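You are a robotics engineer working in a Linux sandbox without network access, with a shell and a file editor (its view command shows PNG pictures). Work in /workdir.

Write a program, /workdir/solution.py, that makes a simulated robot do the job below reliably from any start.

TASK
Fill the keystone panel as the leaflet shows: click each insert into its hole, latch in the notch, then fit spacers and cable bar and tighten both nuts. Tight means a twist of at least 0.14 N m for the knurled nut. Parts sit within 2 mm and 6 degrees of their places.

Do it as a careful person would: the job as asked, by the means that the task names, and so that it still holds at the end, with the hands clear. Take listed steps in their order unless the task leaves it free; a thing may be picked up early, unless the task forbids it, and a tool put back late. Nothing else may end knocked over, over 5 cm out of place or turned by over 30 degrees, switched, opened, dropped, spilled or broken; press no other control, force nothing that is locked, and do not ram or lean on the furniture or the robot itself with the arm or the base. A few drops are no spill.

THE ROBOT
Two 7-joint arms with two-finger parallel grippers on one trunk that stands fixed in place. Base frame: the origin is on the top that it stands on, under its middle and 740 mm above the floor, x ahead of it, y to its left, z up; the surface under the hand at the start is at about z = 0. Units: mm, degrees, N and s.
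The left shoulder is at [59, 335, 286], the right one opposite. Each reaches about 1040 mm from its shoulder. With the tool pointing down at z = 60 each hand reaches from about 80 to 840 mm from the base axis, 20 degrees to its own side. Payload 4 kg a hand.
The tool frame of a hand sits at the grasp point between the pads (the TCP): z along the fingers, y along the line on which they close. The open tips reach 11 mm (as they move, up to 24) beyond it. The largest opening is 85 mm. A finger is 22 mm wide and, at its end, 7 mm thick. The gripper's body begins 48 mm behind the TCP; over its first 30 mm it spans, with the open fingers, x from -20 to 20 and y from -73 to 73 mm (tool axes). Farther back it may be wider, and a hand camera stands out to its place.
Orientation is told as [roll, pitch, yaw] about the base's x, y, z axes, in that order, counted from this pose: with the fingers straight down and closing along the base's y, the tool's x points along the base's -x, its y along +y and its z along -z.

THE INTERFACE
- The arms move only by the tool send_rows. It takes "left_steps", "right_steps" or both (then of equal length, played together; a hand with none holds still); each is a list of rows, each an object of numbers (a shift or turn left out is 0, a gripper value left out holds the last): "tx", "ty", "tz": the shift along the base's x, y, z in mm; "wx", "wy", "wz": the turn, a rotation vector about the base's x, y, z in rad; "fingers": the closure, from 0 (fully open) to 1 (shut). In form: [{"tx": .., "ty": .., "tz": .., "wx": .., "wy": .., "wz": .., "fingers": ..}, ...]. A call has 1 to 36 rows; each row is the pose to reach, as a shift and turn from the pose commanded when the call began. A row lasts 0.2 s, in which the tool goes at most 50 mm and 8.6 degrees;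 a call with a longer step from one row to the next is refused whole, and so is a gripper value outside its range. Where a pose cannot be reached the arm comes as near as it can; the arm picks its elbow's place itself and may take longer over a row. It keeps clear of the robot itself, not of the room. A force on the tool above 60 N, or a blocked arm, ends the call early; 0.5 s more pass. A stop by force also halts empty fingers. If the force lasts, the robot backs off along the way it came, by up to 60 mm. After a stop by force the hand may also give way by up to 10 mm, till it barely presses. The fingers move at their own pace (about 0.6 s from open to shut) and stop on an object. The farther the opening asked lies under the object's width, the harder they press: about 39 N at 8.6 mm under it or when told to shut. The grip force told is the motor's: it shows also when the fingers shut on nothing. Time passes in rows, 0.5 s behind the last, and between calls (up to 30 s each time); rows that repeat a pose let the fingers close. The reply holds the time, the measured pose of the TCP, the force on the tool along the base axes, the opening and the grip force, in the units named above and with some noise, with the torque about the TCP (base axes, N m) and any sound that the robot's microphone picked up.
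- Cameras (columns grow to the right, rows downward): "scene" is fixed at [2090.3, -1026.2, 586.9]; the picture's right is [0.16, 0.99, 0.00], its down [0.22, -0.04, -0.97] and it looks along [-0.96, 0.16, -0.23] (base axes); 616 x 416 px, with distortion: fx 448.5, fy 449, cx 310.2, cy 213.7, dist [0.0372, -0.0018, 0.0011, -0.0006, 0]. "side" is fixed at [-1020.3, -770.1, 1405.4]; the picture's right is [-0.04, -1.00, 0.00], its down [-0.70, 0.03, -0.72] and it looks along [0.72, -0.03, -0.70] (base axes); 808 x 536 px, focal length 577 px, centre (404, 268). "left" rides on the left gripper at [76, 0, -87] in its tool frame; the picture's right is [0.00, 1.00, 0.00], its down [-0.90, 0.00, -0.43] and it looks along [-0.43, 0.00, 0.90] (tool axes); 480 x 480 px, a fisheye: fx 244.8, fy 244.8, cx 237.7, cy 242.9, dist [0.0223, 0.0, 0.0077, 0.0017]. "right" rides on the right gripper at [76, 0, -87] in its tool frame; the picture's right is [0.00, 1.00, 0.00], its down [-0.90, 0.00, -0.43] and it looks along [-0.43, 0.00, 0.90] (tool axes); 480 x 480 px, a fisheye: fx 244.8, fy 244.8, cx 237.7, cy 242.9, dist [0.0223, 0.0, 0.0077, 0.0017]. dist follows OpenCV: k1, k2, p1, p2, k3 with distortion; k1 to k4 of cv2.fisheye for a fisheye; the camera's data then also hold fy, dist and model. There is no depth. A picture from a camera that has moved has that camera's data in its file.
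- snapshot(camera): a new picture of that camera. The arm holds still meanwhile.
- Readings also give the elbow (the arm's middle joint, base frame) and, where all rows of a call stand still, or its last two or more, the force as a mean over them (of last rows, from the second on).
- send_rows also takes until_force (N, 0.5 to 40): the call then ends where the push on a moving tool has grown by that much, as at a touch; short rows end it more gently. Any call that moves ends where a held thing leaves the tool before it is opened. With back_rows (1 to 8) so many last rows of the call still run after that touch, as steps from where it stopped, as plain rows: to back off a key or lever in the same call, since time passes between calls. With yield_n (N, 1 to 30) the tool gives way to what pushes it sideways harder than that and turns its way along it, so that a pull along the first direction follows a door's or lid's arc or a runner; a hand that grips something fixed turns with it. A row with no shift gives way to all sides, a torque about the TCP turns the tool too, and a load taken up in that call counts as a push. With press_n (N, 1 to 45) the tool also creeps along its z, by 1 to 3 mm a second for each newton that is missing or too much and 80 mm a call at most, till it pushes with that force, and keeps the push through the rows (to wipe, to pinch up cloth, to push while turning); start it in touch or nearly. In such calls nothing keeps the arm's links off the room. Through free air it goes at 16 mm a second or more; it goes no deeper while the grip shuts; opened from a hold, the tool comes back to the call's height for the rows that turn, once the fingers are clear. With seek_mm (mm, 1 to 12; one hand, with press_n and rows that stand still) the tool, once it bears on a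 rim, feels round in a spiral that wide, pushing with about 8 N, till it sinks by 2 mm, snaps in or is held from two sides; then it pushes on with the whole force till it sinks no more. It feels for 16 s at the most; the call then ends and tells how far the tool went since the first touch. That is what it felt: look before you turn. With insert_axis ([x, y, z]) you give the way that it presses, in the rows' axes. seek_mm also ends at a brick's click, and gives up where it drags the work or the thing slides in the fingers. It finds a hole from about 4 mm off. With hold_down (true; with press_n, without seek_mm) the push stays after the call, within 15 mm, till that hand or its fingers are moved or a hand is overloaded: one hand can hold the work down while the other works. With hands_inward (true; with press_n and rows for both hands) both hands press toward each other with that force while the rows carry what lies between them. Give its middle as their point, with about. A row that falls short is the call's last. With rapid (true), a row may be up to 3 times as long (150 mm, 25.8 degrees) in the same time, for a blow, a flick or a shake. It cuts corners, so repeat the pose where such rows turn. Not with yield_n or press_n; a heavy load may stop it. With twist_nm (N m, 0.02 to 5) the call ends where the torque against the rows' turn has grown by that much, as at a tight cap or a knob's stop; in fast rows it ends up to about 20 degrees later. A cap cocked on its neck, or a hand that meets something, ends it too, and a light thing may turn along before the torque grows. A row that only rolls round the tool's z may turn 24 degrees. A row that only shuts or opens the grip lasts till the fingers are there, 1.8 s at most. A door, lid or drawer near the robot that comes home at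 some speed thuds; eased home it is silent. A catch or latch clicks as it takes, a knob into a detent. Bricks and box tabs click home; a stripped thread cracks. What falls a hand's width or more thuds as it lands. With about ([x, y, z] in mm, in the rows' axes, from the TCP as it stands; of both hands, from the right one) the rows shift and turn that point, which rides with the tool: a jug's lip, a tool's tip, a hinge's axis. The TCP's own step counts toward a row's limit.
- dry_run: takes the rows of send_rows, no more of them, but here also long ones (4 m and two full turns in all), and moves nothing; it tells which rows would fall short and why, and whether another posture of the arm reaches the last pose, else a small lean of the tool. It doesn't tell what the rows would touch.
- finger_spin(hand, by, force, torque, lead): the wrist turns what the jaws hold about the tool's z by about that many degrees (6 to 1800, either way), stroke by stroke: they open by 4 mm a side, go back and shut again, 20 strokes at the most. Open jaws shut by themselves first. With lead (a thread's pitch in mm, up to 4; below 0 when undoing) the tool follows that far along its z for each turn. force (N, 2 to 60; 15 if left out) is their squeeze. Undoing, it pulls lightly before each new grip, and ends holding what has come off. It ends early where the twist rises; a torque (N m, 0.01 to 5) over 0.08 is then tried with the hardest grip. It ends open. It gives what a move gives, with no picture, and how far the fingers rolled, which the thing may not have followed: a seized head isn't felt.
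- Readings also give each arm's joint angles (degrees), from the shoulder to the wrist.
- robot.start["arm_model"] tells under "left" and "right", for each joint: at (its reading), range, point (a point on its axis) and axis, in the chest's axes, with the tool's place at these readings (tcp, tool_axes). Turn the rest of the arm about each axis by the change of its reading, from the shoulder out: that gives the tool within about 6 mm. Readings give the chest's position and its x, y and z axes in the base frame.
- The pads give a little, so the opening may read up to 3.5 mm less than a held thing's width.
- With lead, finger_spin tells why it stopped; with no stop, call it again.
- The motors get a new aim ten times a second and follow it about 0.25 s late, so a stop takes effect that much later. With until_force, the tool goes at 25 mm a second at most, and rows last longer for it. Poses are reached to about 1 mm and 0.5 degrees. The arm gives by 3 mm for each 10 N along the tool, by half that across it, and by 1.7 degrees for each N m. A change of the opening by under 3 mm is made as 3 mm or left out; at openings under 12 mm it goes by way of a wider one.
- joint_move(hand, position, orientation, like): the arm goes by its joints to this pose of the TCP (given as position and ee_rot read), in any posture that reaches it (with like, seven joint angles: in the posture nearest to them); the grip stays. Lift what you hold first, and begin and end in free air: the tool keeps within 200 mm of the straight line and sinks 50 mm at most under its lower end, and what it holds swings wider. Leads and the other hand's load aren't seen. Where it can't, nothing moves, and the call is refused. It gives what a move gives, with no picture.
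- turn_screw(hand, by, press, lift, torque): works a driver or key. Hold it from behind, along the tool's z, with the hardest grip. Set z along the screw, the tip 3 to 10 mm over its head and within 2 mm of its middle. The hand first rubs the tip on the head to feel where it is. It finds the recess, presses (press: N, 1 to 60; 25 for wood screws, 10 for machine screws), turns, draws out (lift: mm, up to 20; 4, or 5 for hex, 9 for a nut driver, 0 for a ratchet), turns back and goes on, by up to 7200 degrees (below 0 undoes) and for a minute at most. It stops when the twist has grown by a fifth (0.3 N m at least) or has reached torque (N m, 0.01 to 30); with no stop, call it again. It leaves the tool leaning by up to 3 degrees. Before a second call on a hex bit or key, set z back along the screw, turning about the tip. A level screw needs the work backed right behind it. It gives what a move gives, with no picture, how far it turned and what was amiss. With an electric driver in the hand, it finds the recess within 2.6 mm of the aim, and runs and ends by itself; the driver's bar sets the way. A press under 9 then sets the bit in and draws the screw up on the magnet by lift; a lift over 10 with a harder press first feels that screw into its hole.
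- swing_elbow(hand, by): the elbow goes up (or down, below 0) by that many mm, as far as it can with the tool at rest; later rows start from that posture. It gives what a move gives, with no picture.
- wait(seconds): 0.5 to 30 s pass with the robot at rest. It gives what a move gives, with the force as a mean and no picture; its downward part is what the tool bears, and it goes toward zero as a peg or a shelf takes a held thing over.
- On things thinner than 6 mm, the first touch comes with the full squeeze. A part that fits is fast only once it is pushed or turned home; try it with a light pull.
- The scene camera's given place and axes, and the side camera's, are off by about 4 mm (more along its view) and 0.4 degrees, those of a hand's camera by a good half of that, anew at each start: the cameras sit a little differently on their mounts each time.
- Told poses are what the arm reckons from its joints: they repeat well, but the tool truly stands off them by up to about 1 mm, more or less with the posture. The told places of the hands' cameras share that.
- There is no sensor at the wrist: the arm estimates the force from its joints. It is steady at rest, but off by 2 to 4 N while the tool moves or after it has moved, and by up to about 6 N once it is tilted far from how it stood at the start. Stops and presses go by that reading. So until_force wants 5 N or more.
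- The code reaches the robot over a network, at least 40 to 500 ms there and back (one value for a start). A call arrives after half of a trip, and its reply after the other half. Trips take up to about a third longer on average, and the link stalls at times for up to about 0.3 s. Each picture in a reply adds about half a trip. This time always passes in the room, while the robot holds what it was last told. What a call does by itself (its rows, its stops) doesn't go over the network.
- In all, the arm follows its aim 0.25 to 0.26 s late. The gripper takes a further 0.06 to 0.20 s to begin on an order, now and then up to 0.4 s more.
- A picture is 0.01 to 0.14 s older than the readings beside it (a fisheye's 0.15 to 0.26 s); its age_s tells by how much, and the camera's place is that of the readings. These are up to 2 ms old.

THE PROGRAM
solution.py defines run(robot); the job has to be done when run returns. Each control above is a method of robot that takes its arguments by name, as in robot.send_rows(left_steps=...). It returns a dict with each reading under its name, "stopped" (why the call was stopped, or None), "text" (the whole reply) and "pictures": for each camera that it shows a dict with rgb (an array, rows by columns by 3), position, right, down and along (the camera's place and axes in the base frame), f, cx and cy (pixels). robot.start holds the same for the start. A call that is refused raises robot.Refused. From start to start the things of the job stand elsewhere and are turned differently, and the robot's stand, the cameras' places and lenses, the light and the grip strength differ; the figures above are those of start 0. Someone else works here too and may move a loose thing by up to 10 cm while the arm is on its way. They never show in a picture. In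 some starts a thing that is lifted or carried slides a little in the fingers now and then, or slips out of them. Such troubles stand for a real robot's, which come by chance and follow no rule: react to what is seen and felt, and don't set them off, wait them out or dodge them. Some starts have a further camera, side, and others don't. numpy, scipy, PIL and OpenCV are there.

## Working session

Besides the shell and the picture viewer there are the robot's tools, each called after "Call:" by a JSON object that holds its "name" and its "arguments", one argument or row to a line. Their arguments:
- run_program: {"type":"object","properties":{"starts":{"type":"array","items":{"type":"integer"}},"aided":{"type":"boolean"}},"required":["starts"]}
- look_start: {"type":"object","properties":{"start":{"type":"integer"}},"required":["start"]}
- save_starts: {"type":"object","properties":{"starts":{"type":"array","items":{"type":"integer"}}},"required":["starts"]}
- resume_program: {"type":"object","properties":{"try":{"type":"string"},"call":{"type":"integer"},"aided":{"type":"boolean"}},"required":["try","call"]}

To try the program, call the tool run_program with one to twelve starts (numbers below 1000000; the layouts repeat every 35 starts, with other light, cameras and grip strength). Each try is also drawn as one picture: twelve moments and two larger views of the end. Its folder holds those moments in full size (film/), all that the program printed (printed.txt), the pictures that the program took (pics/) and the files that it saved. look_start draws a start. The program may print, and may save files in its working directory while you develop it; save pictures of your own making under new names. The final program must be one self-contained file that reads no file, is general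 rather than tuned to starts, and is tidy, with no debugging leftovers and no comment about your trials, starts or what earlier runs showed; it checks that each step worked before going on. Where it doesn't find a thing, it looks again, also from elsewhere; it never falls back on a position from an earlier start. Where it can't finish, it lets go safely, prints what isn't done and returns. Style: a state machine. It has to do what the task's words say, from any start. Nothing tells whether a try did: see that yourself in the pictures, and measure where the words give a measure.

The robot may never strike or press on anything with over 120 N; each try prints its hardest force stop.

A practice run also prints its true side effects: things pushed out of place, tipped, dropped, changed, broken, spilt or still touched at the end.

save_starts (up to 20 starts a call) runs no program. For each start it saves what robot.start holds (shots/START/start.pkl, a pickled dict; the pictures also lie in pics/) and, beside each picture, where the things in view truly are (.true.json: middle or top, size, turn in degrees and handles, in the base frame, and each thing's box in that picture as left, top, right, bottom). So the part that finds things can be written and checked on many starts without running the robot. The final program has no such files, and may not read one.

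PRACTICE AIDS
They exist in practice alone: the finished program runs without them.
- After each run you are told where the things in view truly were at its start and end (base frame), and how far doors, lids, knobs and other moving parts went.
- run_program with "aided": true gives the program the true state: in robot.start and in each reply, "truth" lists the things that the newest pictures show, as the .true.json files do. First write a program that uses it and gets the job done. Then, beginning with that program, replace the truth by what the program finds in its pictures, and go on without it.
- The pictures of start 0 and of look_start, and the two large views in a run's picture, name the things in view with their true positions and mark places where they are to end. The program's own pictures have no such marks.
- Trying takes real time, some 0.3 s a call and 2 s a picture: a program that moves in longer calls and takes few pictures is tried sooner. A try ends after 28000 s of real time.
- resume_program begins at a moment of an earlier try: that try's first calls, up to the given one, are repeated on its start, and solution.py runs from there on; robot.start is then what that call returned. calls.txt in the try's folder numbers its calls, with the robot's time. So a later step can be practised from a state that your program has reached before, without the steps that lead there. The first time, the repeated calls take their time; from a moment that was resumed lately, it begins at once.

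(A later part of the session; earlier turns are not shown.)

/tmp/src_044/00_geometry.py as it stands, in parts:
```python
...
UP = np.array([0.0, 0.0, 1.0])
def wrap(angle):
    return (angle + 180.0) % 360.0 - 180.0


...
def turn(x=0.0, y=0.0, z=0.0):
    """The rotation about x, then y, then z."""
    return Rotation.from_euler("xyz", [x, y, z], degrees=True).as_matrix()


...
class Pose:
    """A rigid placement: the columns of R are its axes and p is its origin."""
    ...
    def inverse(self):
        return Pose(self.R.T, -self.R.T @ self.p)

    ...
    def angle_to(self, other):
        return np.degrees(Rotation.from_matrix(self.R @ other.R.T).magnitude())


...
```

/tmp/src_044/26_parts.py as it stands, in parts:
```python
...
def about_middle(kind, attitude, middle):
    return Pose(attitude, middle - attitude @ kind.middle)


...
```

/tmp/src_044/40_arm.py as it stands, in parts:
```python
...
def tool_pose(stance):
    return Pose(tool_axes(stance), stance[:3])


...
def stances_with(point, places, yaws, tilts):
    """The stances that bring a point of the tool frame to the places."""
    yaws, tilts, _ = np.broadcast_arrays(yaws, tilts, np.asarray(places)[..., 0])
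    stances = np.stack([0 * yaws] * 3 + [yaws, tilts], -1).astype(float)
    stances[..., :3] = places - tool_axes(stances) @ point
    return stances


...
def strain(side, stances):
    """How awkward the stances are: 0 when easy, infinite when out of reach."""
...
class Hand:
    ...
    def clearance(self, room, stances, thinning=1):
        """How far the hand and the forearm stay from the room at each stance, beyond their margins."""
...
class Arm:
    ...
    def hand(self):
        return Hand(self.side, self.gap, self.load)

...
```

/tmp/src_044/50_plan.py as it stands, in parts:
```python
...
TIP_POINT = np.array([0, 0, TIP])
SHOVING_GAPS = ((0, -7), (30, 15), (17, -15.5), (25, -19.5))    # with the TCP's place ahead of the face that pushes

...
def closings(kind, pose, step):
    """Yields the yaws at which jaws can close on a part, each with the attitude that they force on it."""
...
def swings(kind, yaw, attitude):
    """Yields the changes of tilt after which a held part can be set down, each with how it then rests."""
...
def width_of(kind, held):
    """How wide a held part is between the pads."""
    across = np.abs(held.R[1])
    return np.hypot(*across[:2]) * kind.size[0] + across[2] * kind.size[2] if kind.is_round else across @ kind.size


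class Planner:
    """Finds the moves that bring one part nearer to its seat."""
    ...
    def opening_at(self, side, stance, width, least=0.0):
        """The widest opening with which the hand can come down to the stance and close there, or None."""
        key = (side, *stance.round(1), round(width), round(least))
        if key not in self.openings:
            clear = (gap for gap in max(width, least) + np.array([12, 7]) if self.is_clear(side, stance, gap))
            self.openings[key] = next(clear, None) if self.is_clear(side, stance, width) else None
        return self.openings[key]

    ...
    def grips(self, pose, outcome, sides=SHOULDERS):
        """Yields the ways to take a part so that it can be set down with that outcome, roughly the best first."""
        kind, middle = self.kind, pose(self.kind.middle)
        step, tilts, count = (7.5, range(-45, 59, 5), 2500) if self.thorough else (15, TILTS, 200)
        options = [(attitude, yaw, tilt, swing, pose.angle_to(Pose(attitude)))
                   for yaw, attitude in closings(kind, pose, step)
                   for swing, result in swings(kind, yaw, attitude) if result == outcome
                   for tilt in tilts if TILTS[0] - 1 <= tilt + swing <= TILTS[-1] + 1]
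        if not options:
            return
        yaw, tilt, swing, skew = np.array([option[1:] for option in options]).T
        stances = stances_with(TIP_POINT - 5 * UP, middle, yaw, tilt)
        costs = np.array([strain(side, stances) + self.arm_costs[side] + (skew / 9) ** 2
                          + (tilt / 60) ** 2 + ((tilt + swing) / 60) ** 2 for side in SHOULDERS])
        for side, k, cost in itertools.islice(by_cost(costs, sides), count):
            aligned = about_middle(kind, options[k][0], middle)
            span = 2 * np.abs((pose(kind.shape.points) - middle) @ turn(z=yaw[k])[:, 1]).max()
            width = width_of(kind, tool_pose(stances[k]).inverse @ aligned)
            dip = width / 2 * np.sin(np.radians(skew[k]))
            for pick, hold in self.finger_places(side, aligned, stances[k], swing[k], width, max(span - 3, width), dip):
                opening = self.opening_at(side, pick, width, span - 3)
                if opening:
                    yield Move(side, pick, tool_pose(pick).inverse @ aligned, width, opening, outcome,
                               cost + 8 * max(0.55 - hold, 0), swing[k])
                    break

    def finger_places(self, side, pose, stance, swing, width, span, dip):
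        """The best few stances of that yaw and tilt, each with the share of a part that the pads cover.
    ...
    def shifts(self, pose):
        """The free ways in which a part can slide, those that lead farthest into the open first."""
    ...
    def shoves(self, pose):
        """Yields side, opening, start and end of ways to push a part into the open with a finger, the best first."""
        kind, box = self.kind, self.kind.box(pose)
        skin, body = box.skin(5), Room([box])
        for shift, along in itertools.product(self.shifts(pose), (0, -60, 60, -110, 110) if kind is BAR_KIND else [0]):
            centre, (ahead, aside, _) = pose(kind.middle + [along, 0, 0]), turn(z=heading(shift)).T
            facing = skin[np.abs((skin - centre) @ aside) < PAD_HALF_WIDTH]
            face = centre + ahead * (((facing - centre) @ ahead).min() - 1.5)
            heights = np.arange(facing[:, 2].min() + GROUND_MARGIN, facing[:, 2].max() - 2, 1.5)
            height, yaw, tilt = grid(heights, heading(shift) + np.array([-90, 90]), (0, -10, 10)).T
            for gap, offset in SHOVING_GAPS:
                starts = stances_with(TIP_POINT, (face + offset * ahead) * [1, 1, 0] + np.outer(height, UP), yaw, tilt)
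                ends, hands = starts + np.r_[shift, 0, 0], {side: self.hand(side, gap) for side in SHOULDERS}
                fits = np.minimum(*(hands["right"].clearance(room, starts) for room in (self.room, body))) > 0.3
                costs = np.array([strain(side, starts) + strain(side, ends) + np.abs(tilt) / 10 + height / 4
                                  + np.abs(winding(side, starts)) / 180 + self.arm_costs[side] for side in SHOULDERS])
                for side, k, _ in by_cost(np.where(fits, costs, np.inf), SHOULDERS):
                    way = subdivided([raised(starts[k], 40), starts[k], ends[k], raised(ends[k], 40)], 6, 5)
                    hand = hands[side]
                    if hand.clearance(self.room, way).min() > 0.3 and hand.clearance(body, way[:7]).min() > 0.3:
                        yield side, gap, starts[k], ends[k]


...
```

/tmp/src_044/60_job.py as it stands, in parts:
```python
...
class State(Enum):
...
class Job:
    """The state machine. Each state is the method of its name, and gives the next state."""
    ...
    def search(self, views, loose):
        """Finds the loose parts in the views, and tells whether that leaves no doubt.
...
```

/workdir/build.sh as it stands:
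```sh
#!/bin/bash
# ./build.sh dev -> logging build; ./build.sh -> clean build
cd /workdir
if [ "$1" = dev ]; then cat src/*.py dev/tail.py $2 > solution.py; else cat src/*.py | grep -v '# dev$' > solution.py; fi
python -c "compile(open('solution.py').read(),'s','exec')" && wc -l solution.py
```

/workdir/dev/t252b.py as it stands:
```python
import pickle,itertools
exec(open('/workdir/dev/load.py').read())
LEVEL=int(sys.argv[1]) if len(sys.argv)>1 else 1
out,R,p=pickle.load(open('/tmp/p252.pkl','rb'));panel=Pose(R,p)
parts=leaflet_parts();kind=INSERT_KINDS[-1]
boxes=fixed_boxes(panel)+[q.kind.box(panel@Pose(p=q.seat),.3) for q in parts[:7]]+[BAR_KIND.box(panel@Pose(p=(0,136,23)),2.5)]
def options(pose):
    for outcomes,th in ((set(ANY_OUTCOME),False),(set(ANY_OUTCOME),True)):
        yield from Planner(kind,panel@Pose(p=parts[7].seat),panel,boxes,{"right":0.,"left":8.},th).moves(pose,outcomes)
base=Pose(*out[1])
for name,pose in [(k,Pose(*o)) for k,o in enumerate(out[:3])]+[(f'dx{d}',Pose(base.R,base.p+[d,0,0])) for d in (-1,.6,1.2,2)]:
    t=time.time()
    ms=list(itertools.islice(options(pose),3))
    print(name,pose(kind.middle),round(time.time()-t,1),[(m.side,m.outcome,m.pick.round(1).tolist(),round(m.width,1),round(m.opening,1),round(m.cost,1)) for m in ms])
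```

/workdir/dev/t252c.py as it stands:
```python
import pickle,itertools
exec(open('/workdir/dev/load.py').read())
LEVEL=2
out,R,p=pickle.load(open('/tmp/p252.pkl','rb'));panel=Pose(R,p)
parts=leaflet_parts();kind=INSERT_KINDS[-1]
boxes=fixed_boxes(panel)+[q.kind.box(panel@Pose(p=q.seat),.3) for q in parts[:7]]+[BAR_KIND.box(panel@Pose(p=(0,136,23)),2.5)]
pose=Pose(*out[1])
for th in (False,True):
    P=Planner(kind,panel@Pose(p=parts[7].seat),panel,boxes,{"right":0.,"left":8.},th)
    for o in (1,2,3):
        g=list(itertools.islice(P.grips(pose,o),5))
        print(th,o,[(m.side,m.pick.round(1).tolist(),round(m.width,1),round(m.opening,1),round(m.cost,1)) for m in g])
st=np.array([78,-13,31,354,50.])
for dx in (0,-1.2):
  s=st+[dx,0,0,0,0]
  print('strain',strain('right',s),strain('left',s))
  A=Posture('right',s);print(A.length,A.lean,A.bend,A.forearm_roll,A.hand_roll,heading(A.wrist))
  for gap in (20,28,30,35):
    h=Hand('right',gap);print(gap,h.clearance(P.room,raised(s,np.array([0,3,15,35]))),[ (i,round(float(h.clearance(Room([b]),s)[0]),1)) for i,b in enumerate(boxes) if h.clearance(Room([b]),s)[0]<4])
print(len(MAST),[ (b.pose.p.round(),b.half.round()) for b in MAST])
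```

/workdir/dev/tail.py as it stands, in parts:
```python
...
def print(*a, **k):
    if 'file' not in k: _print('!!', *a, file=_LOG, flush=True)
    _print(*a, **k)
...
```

```bash
cd /workdir && cat > dev/t252d.py <<'E'
exec(open('/workdir/dev/t252c.py').read().split("for th in")[0])
P=Planner(kind,panel@Pose(p=parts[7].seat),panel,boxes,{"right":0.,"left":8.},True)
middle=pose(kind.middle)
for yaw,att in closings(kind,pose,7.5):
  if abs(wrap(yaw))>50: continue
  for swing,res in swings(kind,yaw,att):
    if res!=3: continue
    for tilt in (40,45,50,55):
        st=stances_with(TIP_POINT-5*UP,middle,yaw,tilt)
        aligned=about_middle(kind,att,middle)
        span=2*np.abs((pose(kind.shape.points)-middle)@turn(z=yaw)[:,1]).max()
        width=width_of(kind,tool_pose(st).inverse@aligned);skew=pose.angle_to(Pose(att))
        dip=width/2*np.sin(np.radians(skew))
        fp=P.finger_places('right',aligned,st,swing,width,max(span-3,width),dip)
        fp0=P.finger_places('right',aligned,st,swing,width,max(span-3,width),0)
        print(round(wrap(yaw)),tilt,'sw',round(swing),'skew',round(skew),'w',round(width,1),'span',round(span,1),'dip',round(dip,1),'strain',strain('right',st).round(1),'cl',P.hand('right',span+4).clearance(P.room,st,9).round(1),len(fp),[(round(h,2),P.opening_at('right',s,width,span-3)) for s,h in fp0])
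E
python dev/t252d.py
```

```text
-44 40 sw 0 skew 15 w 20.0 span 25.9 dip 2.6 strain inf cl [-3.7] 0 []
-44 45 sw 0 skew 15 w 20.0 span 25.9 dip 2.6 strain inf cl [-4.3] 0 []
-44 50 sw 0 skew 15 w 20.0 span 25.9 dip 2.6 strain inf cl [-4.9] 0 []
-44 55 sw 0 skew 15 w 20.0 span 25.9 dip 2.6 strain inf cl [-5.5] 0 []
-36 40 sw 0 skew 8 w 20.0 span 25.5 dip 1.3 strain inf cl [-3.7] 0 []
-36 45 sw 0 skew 8 w 20.0 span 25.5 dip 1.3 strain 3.5 cl [-4.3] 0 []
-36 50 sw 0 skew 8 w 20.0 span 25.5 dip 1.3 strain 2.9 cl [-4.8] 0 []
-36 55 sw 0 skew 8 w 20.0 span 25.5 dip 1.3 strain 2.2 cl [-4.7] 0 []
-29 40 sw -1 skew 0 w 20.0 span 24.8 dip 0.1 strain 2.8 cl [-2.] 0 []
-29 45 sw -1 skew 0 w 20.0 span 24.8 dip 0.1 strain 2.4 cl [-2.] 0 []
-29 50 sw -1 skew 0 w 20.0 span 24.8 dip 0.1 strain 1.9 cl [-2.7] 0 []
-29 55 sw -1 skew 0 w 20.0 span 24.8 dip 0.1 strain 1.6 cl [-4.2] 0 []
-21 40 sw -1 skew 8 w 20.0 span 25.5 dip 1.3 strain 2.0 cl [0.3] 0 []
-21 45 sw -1 skew 8 w 20.0 span 25.5 dip 1.3 strain 2.0 cl [-1.1] 0 []
-21 50 sw -1 skew 8 w 20.0 span 25.5 dip 1.3 strain 1.9 cl [-2.7] 0 []
-21 55 sw -1 skew 8 w 20.0 span 25.5 dip 1.3 strain 1.7 cl [-4.2] 0 []
-14 40 sw -1 skew 15 w 20.0 span 25.8 dip 2.6 strain 1.4 cl [0.3] 0 []
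-14 45 sw -1 skew 15 w 20.0 span 25.8 dip 2.6 strain 1.6 cl [-1.1] 0 []
-14 50 sw -1 skew 15 w 20.0 span 25.8 dip 2.6 strain 1.7 cl [-2.7] 0 []
-14 55 sw -1 skew 15 w 20.0 span 25.8 dip 2.6 strain 1.8 cl [-4.2] 0 [(np.float64(0.22), np.float64(34.82759403724194))]
-6 40 sw -1 skew 23 w 20.0 span 25.7 dip 3.8 strain 1.2 cl [0.3] 0 [(np.float64(0.33), None), (np.float64(0.24), None)]
-6 45 sw -1 skew 23 w 20.0 span 25.7 dip 3.8 strain 1.3 cl [-1.1] 0 [(np.float64(0.31), None), (np.float64(0.27), None), (np.float64(0.22), None)]
-6 50 sw -1 skew 23 w 20.0 span 25.7 dip 3.8 strain 1.4 cl [-2.7] 0 [(np.float64(0.29), np.float64(34.708501054529094)), (np.float64(0.22), np.float64(34.708501054529094))]
-6 55 sw -1 skew 23 w 20.0 span 25.7 dip 3.8 strain 1.5 cl [-3.4] 0 [(np.float64(0.22), np.float64(34.708501054529094)), (np.float64(0.22), np.float64(34.708501054529094))]
1 40 sw -1 skew 30 w 20.0 span 25.3 dip 5.0 strain 1.1 cl [-1.1] 0 [(np.float64(0.31), None), (np.float64(0.27), None)]
1 45 sw -1 skew 30 w 20.0 span 25.3 dip 5.0 strain 1.2 cl [-0.8] 0 [(np.float64(0.27), np.float64(34.32730367355219)), (np.float64(0.22), np.float64(34.32730367355219))]
1 50 sw -1 skew 30 w 20.0 span 25.3 dip 5.0 strain 1.3 cl [-0.9] 0 [(np.float64(0.24), np.float64(34.32730367355219)), (np.float64(0.22), np.float64(34.32730367355219))]
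1 55 sw -1 skew 30 w 20.0 span 25.3 dip 5.0 strain 1.3 cl [-3.4] 0 []
9 40 sw -1 skew 38 w 20.0 span 25.7 dip 6.1 strain 1.0 cl [-2.9] 0 []
9 45 sw -1 skew 38 w 20.0 span 25.7 dip 6.1 strain 1.1 cl [-2.6] 0 []
9 50 sw -1 skew 38 w 20.0 span 25.7 dip 6.1 strain 1.2 cl [-2.7] 0 []
9 55 sw -1 skew 38 w 20.0 span 25.7 dip 6.1 strain 1.2 cl [-3.8] 0 []
16 40 sw -1 skew 45 w 16.6 span 25.6 dip 5.9 strain 1.0 cl [-4.5] 0 []
16 45 sw -1 skew 45 w 16.6 span 25.6 dip 5.9 strain 1.0 cl [-4.2] 0 []
16 50 sw -1 skew 45 w 16.6 span 25.6 dip 5.9 strain 1.1 cl [-3.8] 0 []
16 55 sw -1 skew 45 w 16.6 span 25.6 dip 5.9 strain 1.1 cl [-4.2] 0 []
24 40 sw -1 skew 37 w 16.6 span 25.1 dip 5.1 strain 1.0 cl [-5.6] 0 []
24 45 sw -1 skew 37 w 16.6 span 25.1 dip 5.1 strain 1.0 cl [-5.3] 0 []
24 50 sw -1 skew 37 w 16.6 span 25.1 dip 5.1 strain 1.1 cl [-5.] 0 []
24 55 sw -1 skew 37 w 16.6 span 25.1 dip 5.1 strain 1.1 cl [-10.] 0 []
31 40 sw -1 skew 30 w 16.6 span 24.3 dip 4.1 strain 1.0 cl [-6.4] 0 []
31 45 sw -1 skew 30 w 16.6 span 24.3 dip 4.1 strain 1.1 cl [-6.1] 0 []
31 50 sw -1 skew 30 w 16.6 span 24.3 dip 4.1 strain 1.1 cl [-20.5] 0 []
31 55 sw -1 skew 30 w 16.6 span 24.3 dip 4.1 strain 1.1 cl [-39.3] 0 []
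39 40 sw -1 skew 23 w 16.6 span 22.9 dip 3.2 strain 1.1 cl [-5.3] 0 []
39 45 sw -1 skew 23 w 16.6 span 22.9 dip 3.2 strain 1.1 cl [-24.5] 0 []
39 50 sw -1 skew 23 w 16.6 span 22.9 dip 3.2 strain 1.1 cl [-45.3] 0 []
39 55 sw -1 skew 23 w 16.6 span 22.9 dip 3.2 strain 1.2 cl [-65.5] 0 []
46 40 sw -1 skew 15 w 16.6 span 21.2 dip 2.1 strain 1.1 cl [-21.5] 0 []
46 45 sw -1 skew 15 w 16.6 span 21.2 dip 2.1 strain 1.2 cl [-43.1] 0 []
46 50 sw -1 skew 15 w 16.6 span 21.2 dip 2.1 strain 1.2 cl [-59.6] 0 []
46 55 sw -1 skew 15 w 16.6 span 21.2 dip 2.1 strain 1.2 cl [-78.1] 0 []
```

```bash
cd /workdir && python - <<'E'
import re
f='src/50_plan.py';s=open(f).read()
s=s.replace("""            span = 2 * np.abs((pose(kind.shape.points) - middle) @ turn(z=yaw[k])[:, 1]).max()
            width = width_of(kind, tool_pose(stances[k]).inverse @ aligned)
            dip = width / 2 * np.sin(np.radians(skew[k]))
""","""            across = turn(z=yaw[k])[:, 1]
            span = 2 * np.abs((pose(kind.shape.points) - middle) @ across).max()
            width = width_of(kind, tool_pose(stances[k]).inverse @ aligned)
            dip = width / 2 * abs(pose.R[2] @ (across @ aligned.R))
""")
s=s.replace("""SHOVING_GAPS =""","""SHOVING_TILTS = (0, -10, 10, -30, 30, -45, 45)
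SHOVING_GAPS =""")
s=s.replace("np.array([-90, 90]), (0, -10, 10)).T","np.array([-90, 90]), SHOVING_TILTS).T")
open(f,'w').write(s)
E
python dev/t252b.py; cat >> dev/t252b.py <<'E'
for o in out[:3]:
    t=time.time();pose=Pose(*o)
    P=Planner(kind,panel@Pose(p=parts[7].seat),panel,boxes,{"right":0.,"left":8.})
    print([s.round().tolist() for s in P.shifts(pose)])
    print([(a,g,s.round(1).tolist(),(e-s)[:2].round().tolist()) for a,g,s,e in itertools.islice(P.shoves(pose),3)],time.time()-t)
E
python dev/t252b.py | tail -6;  cat dev/t_plan.py; nproc
```

```text
0 [ 62.08 -12.39  11.77] 5.1 [('right', 3, [77.4, -16.1, 31.9, 346.4, 55.0], np.float64(20.0), np.float64(34.7), np.float64(12.5)), ('right', 3, [77.4, -16.1, 31.9, 346.4, 55.0], np.float64(20.0), np.float64(34.7), np.float64(12.6)), ('right', 3, [77.4, -16.1, 31.9, 346.4, 55.0], np.float64(20.0), np.float64(34.7), np.float64(12.8))]
1 [ 61.84 -12.5   11.25] 5.1 [('right', 3, [77.1, -16.3, 31.4, 346.2, 55.0], np.float64(20.0), np.float64(34.8), np.float64(12.6)), ('right', 3, [77.1, -16.3, 31.4, 346.2, 55.0], np.float64(20.0), np.float64(34.8), np.float64(12.6)), ('right', 3, [77.1, -16.3, 31.4, 346.2, 55.0], np.float64(20.0), np.float64(34.8), np.float64(12.8))]
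2 [ 61.72 -12.66  11.38] 5.1 [('right', 3, [78.4, -13.8, 30.3, 356.3, 45.0], np.float64(20.0), np.float64(34.3), np.float64(18.7)), ('right', 3, [78.4, -13.8, 30.3, 356.3, 45.0], np.float64(20.0), np.float64(34.3), np.float64(19.0)), ('right', 3, [78.4, -13.8, 30.3, 356.3, 45.0], np.float64(20.0), np.float64(34.3), np.float64(19.1))]
dx-1 [ 60.84 -12.5   11.25] 5.1 [('right', 3, [76.9, -16.5, 30.2, 346.2, 55.0], np.float64(20.0), np.float64(29.8), np.float64(12.4)), ('right', 3, [76.9, -16.5, 30.2, 346.2, 55.0], np.float64(20.0), np.float64(29.8), np.float64(12.4)), ('right', 3, [76.9, -16.5, 30.2, 346.2, 55.0], np.float64(20.0), np.float64(29.8), np.float64(12.6))]
dx0.6 [ 62.44 -12.5   11.25] 5.3 [('right', 3, [77.1, -16.1, 31.0, 346.2, 55.0], np.float64(20.0), np.float64(34.8), np.float64(12.4)), ('right', 3, [77.1, -16.1, 31.0, 346.2, 55.0], np.float64(20.0), np.float64(34.8), np.float64(12.4)), ('right', 3, [77.1, -16.1, 31.0, 346.2, 55.0], np.float64(20.0), np.float64(34.8), np.float64(12.6))]
dx1.2 [ 63.04 -12.5   11.25] 5.1 [('right', 3, [77.9, -16.2, 31.4, 346.2, 58.0], np.float64(20.0), np.float64(34.8), np.float64(12.8)), ('right', 3, [77.9, -16.2, 31.4, 346.2, 58.0], np.float64(20.0), np.float64(34.8), np.float64(12.9)), ('right', 3, [77.9, -16.2, 31.4, 346.2, 58.0], np.float64(20.0), np.float64(34.8), np.float64(13.1))]
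dx2 [ 63.84 -12.5   11.25] 5.1 [('right', 3, [77.3, -15.8, 30.1, 346.2, 55.0], np.float64(20.0), np.float64(29.8), np.float64(11.8)), ('right', 3, [77.3, -15.8, 30.1, 346.2, 55.0], np.float64(20.0), np.float64(29.8), np.float64(11.8)), ('right', 3, [77.3, -15.8, 30.1, 346.2, 55.0], np.float64(20.0), np.float64(29.8), np.float64(12.1))]
[[-0.0, -55.0, 0.0], [-0.0, -40.0, 0.0], [-0.0, -25.0, 0.0], [-28.0, -48.0, 0.0], [-20.0, -35.0, 0.0], [-13.0, -22.0, 0.0]]
[('right', 30, [79.2, -13.3, 34.4, -180.0, -45.0], [-0.0, -55.0]), ('right', 30, [79.2, -13.3, 35.9, -180.0, -45.0], [-0.0, -55.0]), ('right', 30, [79.2, -13.3, 37.4, -180.0, -45.0], [-0.0, -55.0])] 0.6004514694213867
[[-0.0, -55.0, 0.0], [-0.0, -40.0, 0.0], [-0.0, -25.0, 0.0], [-28.0, -48.0, 0.0], [-20.0, -35.0, 0.0], [-13.0, -22.0, 0.0]]
[('right', 30, [79.0, -13.4, 35.2, -180.0, -45.0], [-0.0, -55.0]), ('right', 30, [79.0, -13.4, 36.7, -180.0, -45.0], [-0.0, -55.0]), ('right', 30, [79.0, -13.4, 30.7, -0.0, 45.0], [-0.0, -55.0])] 0.5809714794158936
[[-0.0, -55.0, 0.0], [-0.0, -40.0, 0.0], [-0.0, -25.0, 0.0], [-28.0, -48.0, 0.0], [-20.0, -35.0, 0.0], [-13.0, -22.0, 0.0]]
[('right', 30, [78.8, -13.4, 35.4, -180.0, -45.0], [-0.0, -55.0]), ('right', 30, [78.8, -13.4, 36.9, -180.0, -45.0], [-0.0, -55.0]), ('right', 30, [78.8, -13.4, 30.9, -0.0, 45.0], [-0.0, -55.0])] 0.5619988441467285
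import json
exec(open('/workdir/dev/load.py').read())
def layout(s):
    th={}
    for f in glob.glob(f'/workdir/shots/{s}/pics/*.true.json'):
        for t in json.load(open(f))['things']: th[(t['name'],tuple(t['centre']))]=t
    T=list(th.values());b=[t for t in T if t['name']=='panel work board'][0]
    P=Pose(turn(z=b['yaw']),[*b['centre'][:2],0])@Pose(p=(0,-62,0))
    by=lambda n:[t for t in T if t['name']==n]
    jacks=by('panel jack');up=[t for t in jacks if np.linalg.norm(P.inverse(t['centre'])[:2]-[-140,74])<3];rest=[t for t in jacks if t not in up]
    np.random.seed(s);np.random.shuffle(rest);rest+=[None]*5
    order=[rest[0],rest[1],up[0],by('coax coupler')[0],rest[2],rest[3],rest[4],by('blanking insert')[0]]+by('bar spacer')+by('cable bar')+by('knurled nut')
    kinds=INSERT_KINDS+[SPACER_KIND]*2+[BAR_KIND]+[NUT_KIND]*2
    seats=[(x,0,15) for x in HOLE_XS]+[(x,0,16) for x in STUD_XS]+[(0,0,56)]+[(x,0,62) for x in STUD_XS]
    out=[]
    for k,t,seat in zip(kinds,order,seats):
        if t is None: continue
        if t['tilt']==0: R=turn(z=t['yaw'])
        elif k.is_round: R=turn(y=t['tilt'],z=t['yaw']+(78 if t['tilt']<60 and t['yaw']<0 else -95))
        else: R=turn(y=t['tilt'],z=t['yaw']+(-10 if t['tilt']>100 else -172))@turn(z=180)
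        if t['tilt']==180 and not k.is_round: R=turn(z=t['yaw'])@turn(x=180)
        c=np.array(t['centre'],float)
        if t['tilt'] in(0,90,92,180) and k is not BAR_KIND and not(t['tilt']==90 and 13<c[2]<19): c[2]=ground_height(P,c)+drop(k,R)
        out.append([k,about_middle(k,R,c),P@Pose(p=seat)])
    return P,out
if __name__=='__main__':
  for s in eval(sys.argv[1]):
    P,parts=layout(s);side='right';o=f'{s}:';t0=time.time();n=0
    for part in parts:
        k,pose,seat=part;o+=f' {k.name[:3]}'
        boxes=fixed_boxes(P)+[q[0].box(q[1],0.5 if q[1] is q[2] else 2) for q in parts if q is not part]
        rest=4
        for i in range(5):
            t1=time.time();ac={"right": 0.0, "left": 8.0} if side == "right" else {"right": 2.0, "left": 1.5}
            m=next(Planner(k,seat,P,boxes,ac).moves(pose,range(rest)),None)
            if m is None: o+='T';m=next(Planner(k,seat,P,boxes,ac,True).moves(pose,range(4)),None)
            if time.time()-t1>4: o+=f'<{time.time()-t1:.0f}s>'
            if m is None: o+=f'[NONE {P.inverse(pose(k.middle)).round()}]';break
            n+=1;side=m.side;rest=m.outcome
            o+=f"[{'L' if side=='left' else ''}{m.outcome}"+(f" {m.pick[4]:.0f}>{m.place[4]:.0f}" if m.outcome or m.pick[4] else '')+(f' c{m.cost:.0f}' if m.cost>(8 if m.outcome else 3) else '')+']'
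            pose=tool_pose(m.place)@m.held
            if m.outcome==0: break
            if k is NUT_KIND and m.outcome==LYING:
                R=turn(y=90,z=heading(pose.R[:,2]));pose=about_middle(k,R,pose(k.middle)*[1,1,0]+UP*(14+drop(k,R)))
        part[1]=seat
    print(o.replace('[0]',''),n,f'{time.time()-t0:.0f}s',flush=True)
2
```

```bash
cd /workdir && sed -i 's/ground_height(P,c)/Ground(P).height(c)/; s/q\[0\].box(q\[1\],0.5 if q\[1\] is q\[2\] else 2)/q[0].box(q[1],0.3 if q[1] is q[2] else 2.5)/' dev/t_plan.py && (OMP_NUM_THREADS=1 timeout 560 python dev/t_plan.py "range(0,35,2)" > /tmp/tp_a.txt 2>&1 & OMP_NUM_THREADS=1 timeout 560 python dev/t_plan.py "range(1,35,2)" > /tmp/tp_b.txt 2>&1; wait); cat /tmp/tp_a.txt /tmp/tp_b.txt | wc -l; cat /tmp/tp_a.txt /tmp/tp_b.txt | python -c "
import sys,re
for l in sys.stdin:
    h=l.split(':')[0]
    toks=re.findall(r' [a-z]{3}(?:T|<\d+s>|\[[^\]]*\]\]?)*',l)
    bad=[t for t in toks if 'NONE' in t or 'T' in t or re.search(r'c(1[5-9]|[2-9]\d)',t)]
    if bad or 'Error' in l: print(h,''.join(bad) or l)
"
```

```text
35
14  blu[2 55>55 c19][1 -40>50 c18][L0 c8]
24  blu[2 -25>-25][1 -45>45 c15][L0 c9]
30  pur[L1 -8>52 c28][0 c7]
25  blu[2 0>0 c8][1 -35>55 c16][L0 c9]
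```

```bash
cd /workdir && diff -r /tmp/src_044 src; cat inj.sh; cat dev/inject.py; ls -d runs/04[0-9]_* | sed 's/.*_start//' | awk '{printf "%d ", $1%35}'; echo; ls -d runs/041_* runs/043_* runs/044_* | sed 's/.*_start//' | awk '{print $1%35}' | sort -n | uniq | tr '\n' ' '; grep -n "snapshot" runs/044_start252/calls.txt | awk -F: '$1>575 && $1<625' | cut -d: -f2 | tr '\n' ';'
```

```text
diff -r /tmp/src_044/50_plan.py src/50_plan.py
8a9
> SHOVING_TILTS = (0, -10, 10, -30, 30, -45, 45)
171c172,173
<             span = 2 * np.abs((pose(kind.shape.points) - middle) @ turn(z=yaw[k])[:, 1]).max()
---
>             across = turn(z=yaw[k])[:, 1]
>             span = 2 * np.abs((pose(kind.shape.points) - middle) @ across).max()
173c175
<             dip = width / 2 * np.sin(np.radians(skew[k]))
---
>             dip = width / 2 * abs(pose.R[2] @ (across @ aligned.R))
258c260
<             height, yaw, tilt = grid(heights, heading(shift) + np.array([-90, 90]), (0, -10, 10)).T
---
>             height, yaw, tilt = grid(heights, heading(shift) + np.array([-90, 90]), SHOVING_TILTS).T
#!/bin/bash
# ./inj.sh N "[('bar',0.5)]"
cd /workdir; (echo "FITTED_N, DROPS = $1, $2"; echo "MOST_MOVES, MOST_SETBACKS = 40, ${3:-30}"; cat dev/inject.py) > /tmp/inj.py; ./build.sh dev /tmp/inj.py

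# fault injection (practice only): FITTED_N parts are in place already; DROPS = [(kind name, share of the way)]
_fp = Job.find_panel
def _find_panel(self):
    _JOB[0] = self
    self.panel, s = Pose(p=(470, -100, 0)), State.SURVEY
    for part in self.parts[:FITTED_N]: part.fitted, part.pose = True, self.seat_of(part)
    return s
Job.find_panel = _find_panel
_follow = Arm.follow
def _drop_follow(self, way, room):
    job = _JOB[0]
    if self.load and DROPS and DROPS[0][0] in job.part.kind.name and (job.move.outcome == 0 or not isinstance(DROPS[0][1], tuple)):
        share = DROPS.pop(0)[1]
        if isinstance(share, tuple):
            _follow(self, way, room)
            goal = way[-1].copy(); goal[:3] += job.panel.R @ share
            _follow(self, subdivided([self.stance, goal], 8, 5), room)
        else:
            _follow(self, way[:max(1, int(share * len(way)))], room)
        log('DROP at', job.panel.inverse(self.tool.p).round())
        self.set_gap(self.gap + 6); self.set_gap(0)
        raise Trouble('injected slip')
    _follow(self, way, room)
Arm.follow = _drop_follow
_run = run
def run(robot):
    robot.start.update(robot.wait(seconds=0.5))
    robot.start['pictures'] = {side: robot.snapshot(camera=side)['pictures'][side] for side in SHOULDERS}
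    _run(robot)
24 30 13 15 17 18 19 20 23 26 27 29 31 32 32 33 34 0 4 11 12 14 17 20 24 25 30 1 2 3 5 6 7 9 14 16 21 24 30 
0 1 2 3 4 5 6 7 9 11 12 13 14 15 16 17 18 19 20 21 23 24 25 26 27 29 30 31 32 33 34 588 844.7 s snapshot;591 847.0 s snapshot;594 851.5 s snapshot;601 864.1 s snapshot;606 869.9 s snapshot;612 878.8 s snapshot;623 892.5 s snapshot;
```

```bash
cd /workdir && (echo "FITTED_N, DROPS = 7, []"; sed 's/470, -100/370, -100/' dev/inject.py; cat <<'E'
_options = Job.options
_shoved = []
_shove = Job.shove
def _sh(self):
    _shoved.append(1); return _shove(self)
Job.shove = _sh
Job.options = lambda self, part: _options(self, part) if _shoved else iter(())
_choose = Job.choose
Job.choose = lambda self: State.LEAVE if self.parts[7].fitted else _choose(self)
E
) > /tmp/inj.py && ./build.sh dev /tmp/inj.py && sed -n 606,616p runs/044_start252/calls.txt
```

```text
2301 solution.py
606 869.9 s snapshot
607 871.6 s send_rows
608 871.8 s dry_run
609 875.7 s send_rows
610 877.2 s send_rows
611 878.5 s send_rows
612 878.8 s snapshot
613 880.2 s send_rows
614 881.3 s send_rows
615 883.8 s send_rows
616 885.3 s send_rows
```

Call:
{"name": "resume_program", "arguments": {
  "try": "044_start252",
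  "call": 612
}}

```text
start 252: the program ran to its end; ended at 1197 s after 231 calls; force stops 0; side effects: none; picture: runs/045_start252/film.png
truly, at the start (base frame, mm): bar spacer middle [449.0, -10.0, 34.0], turned -110.0 degrees; bar spacer middle [719.0, -13.0, 20.0], turned 96.0 degrees; cable bar middle [370.0, 36.0, 26.0], turned 0.0 degrees; panel jack middle [213.0, -162.0, 9.0], turned 135.0 degrees; panel jack middle [124.0, 47.0, 23.0], turned 130.0 degrees; panel jack middle [230.0, -26.0, 31.0], turned 12.0 degrees; coax coupler middle [398.0, -26.0, 31.0], turned -5.0 degrees; panel jack middle [438.0, -173.0, 9.0], turned -28.0 degrees; panel jack middle [197.0, 24.0, 23.0], turned -169.0 degrees; panel jack middle [484.0, -16.0, 23.0], turned 0.0 degrees; blanking insert middle [63.0, -12.0, 11.0], turned 150.0 degrees; knurled nut middle [714.0, -75.0, 8.0], turned -70.0 degrees; knurled nut middle [641.0, 5.0, 22.0], turned -153.0 degrees; keystone panel leaflet middle [370.0, 170.0, 133.0], turned 0.0 degrees; keystone panel middle [370.0, -100.0, 41.0], turned 0.0 degrees; panel work board middle [370.0, -38.0, 14.0], turned 0.0 degrees
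truly, at the end (base frame, mm): bar spacer middle [449.0, -10.0, 34.0], turned -110.0 degrees; bar spacer middle [719.0, -13.0, 20.0], turned 96.0 degrees; cable bar middle [370.0, 36.0, 26.0], turned 0.0 degrees; panel jack middle [287.0, -101.0, 32.0], turned 0.0 degrees; panel jack middle [311.0, -101.0, 32.0], turned 0.0 degrees; panel jack middle [335.0, -101.0, 32.0], turned 0.0 degrees; coax coupler middle [359.0, -101.0, 32.0], turned 0.0 degrees; panel jack middle [383.0, -101.0, 33.0], turned 0.0 degrees; panel jack middle [407.0, -101.0, 32.0], turned 0.0 degrees; panel jack middle [476.0, -369.0, 9.0], turned 79.0 degrees; blanking insert middle [455.0, -101.0, 26.0], turned 0.0 degrees; knurled nut middle [714.0, -75.0, 8.0], turned -70.0 degrees; knurled nut middle [641.0, 5.0, 22.0], turned -153.0 degrees; keystone panel middle [371.0, -100.0, 41.0], turned 0.0 degrees; panel work board middle [370.0, -38.0, 14.0], turned 0.0 degrees; keystone panel leaflet middle [370.0, 170.0, 133.0], turned 0.0 degrees
Not done: spacer, spacer, cable bar, nut, nut
calls 228 pics 50 t 1197.3 cpu 28
```

```bash
cd /workdir && grep -v "claim\|found\|elbow" runs/045_start252/log.txt | grep -A40 "^LOCATE" | cut -c1-150 | head -48
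```

```text
LOCATE blanking insert call 57 pic 17 t 942.3 cpu 8 right J[ 17  24 -52 126   6  36  79]
    sighting [-308.    88.    11.1] tilt 179 yaw 150 e 0.38 f 0.77 lead 58
PLAN blanking insert call 66 pic 20 t 956.4 cpu 9 right J[ 27  38 -40 122  17  29  75]
PLAN blanking insert call 66 pic 20 t 956.4 cpu 9 right J[ 27  38 -40 122  17  29  75]
SHOVE blanking insert call 66 pic 20 t 956.4 cpu 9 right J[ 27  38 -40 122  17  29  75]
    shove right 30 [-291.   87.   31.] [-0.1 45. ] [ -0. -55.   0.   0.   0.]
    lowered [-0.5 -0.1 -1.7 -0.1  0.2]
    shoved [ -0.5 -53.9  -1.7  -0.    0. ] None
SURVEY blanking insert call 76 pic 20 t 977.2 cpu 9 right J[ 32  46 -22 124 -26  46 152]
    bar [ -1. 137.  25.] 1.0 0.58 1.22
    survey 10 [('bla', (-312, 38, 11)), ('spa', (78, 90, 34)), ('spa', (348, 88, 20)), ('cab', (-1, 137, 25)), ('nut', (271, 106, 21)), ('nut', (344, 
CHOOSE blanking insert call 106 pic 30 t 1005.6 cpu 17 right J[ 46  18  -8 124 -18  42 111]
LOCATE blanking insert call 106 pic 30 t 1005.6 cpu 17 right J[ 46  18  -8 124 -18  42 111]
    sighting [-312.6   38.2   10.9] tilt 178 yaw 162 e 0.38 f 0.85 lead 75
PLAN blanking insert call 117 pic 33 t 1024.7 cpu 17 right J[ 99  38  35 129 -31  50  21]
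    move right out 3 pick [ 66. -64.  27. 162. -40.] place [516. -28.  42. 135. -38.] w 20 o 29 c 5.3
PICK blanking insert call 121 pic 33 t 1036.8 cpu 21 right J[ 60  40  19 138 -66  52   4]
    last look [ 0.04  0.11 -0.02] 0.94 0.54
    grip 20.5 20.0 [-0.27 -0.01  0.19]
SET_DOWN blanking insert call 127 pic 34 t 1044.2 cpu 22 right J[ 60  40  18 138 -66  52   3]
    set down 1.0 3.6
LOCATE blanking insert call 133 pic 34 t 1055.9 cpu 22 right J[ 30  60  30  68 -55  89 -35]
    sighting [141.4  77.9  25.1] tilt 180 yaw 135 e 0.55 f 1.26 lead 101
PLAN blanking insert call 144 pic 37 t 1070.4 cpu 23 right J[54 51 22 79 -2 72 40]
    move right out 2 pick [525. -35.  41. 135. -40.] place [539. -59.  40. 300.  50.] w 20 o 34 c 8.6
PICK blanking insert call 149 pic 37 t 1082.2 cpu 25 right J[ 26  63  28  65 -54  91 -35]
    last look [-0.12 -0.08  0.2 ] 1.2 0.47
    grip 20.5 20.0 [ 0.16 -0.39 -0.17]
SET_DOWN blanking insert call 155 pic 38 t 1089.3 cpu 25 right J[ 27  62  28  66 -55  90 -35]
    set down 1.2 1.0
LOCATE blanking insert call 163 pic 38 t 1105.8 cpu 25 right J[ -4  63 -20  70 -30  72 127]
    sighting [160.2  55.5  22. ] tilt 90 yaw 18 e 0.62 f 1.29 lead 235
PLAN blanking insert call 172 pic 41 t 1117.1 cpu 26 right J[ 40  54  25  74 -14  66  45]
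    move right out 1 pick [521. -35.  42. -46. -35.] place [556. -64.  39. 285.  55.] w 20 o 38 c 6.8
PICK blanking insert call 175 pic 41 t 1123.6 cpu 27 right J[66 53 25 87 20 49 71]
    last look [ 0.12 -0.03  0.46] 1.11 0.4
    grip 20.5 20.0 [ 0.22 -0.74 -0.72]
SET_DOWN blanking insert call 181 pic 42 t 1130.7 cpu 27 right J[66 53 25 87 21 49 70]
    set down 2.7 4.8
LOCATE blanking insert call 187 pic 42 t 1142.3 cpu 27 right J[-12  64 -26  80 -37  59 127]
    sighting [180.8  53.4  24.7] tilt 1 yaw 105 e 0.61 f 1.20 lead 229
PLAN blanking insert call 196 pic 45 t 1153.5 cpu 28 right J[ 38  53  27  76 -21  68  21]
    move right out 0 pick [552. -47.  50. 285.   0.] place [ 455. -100.   51.  180.    0.] w 20 o 32 c 1.4
PICK blanking insert call 199 pic 45 t 1160.0 cpu 28 right J[34 48  7 77 -6 55 79]
    last look [-0.05 -0.04 -0.05] 1.18 0.64
    grip 19.8 20 [-0.08 -0.45  0.15]
    in hand d [-0.28 -0.08  0.01] rot [ 0.   -0.35 -0.03] e [ 0.55 25.2 ]
ALIGN blanking insert call 206 pic 47 t 1167.2 cpu 28 right J[33 48  6 78 -6 55 79]
```

```bash
cd /workdir && ./build.sh dev
```

```text
2261 solution.py
```

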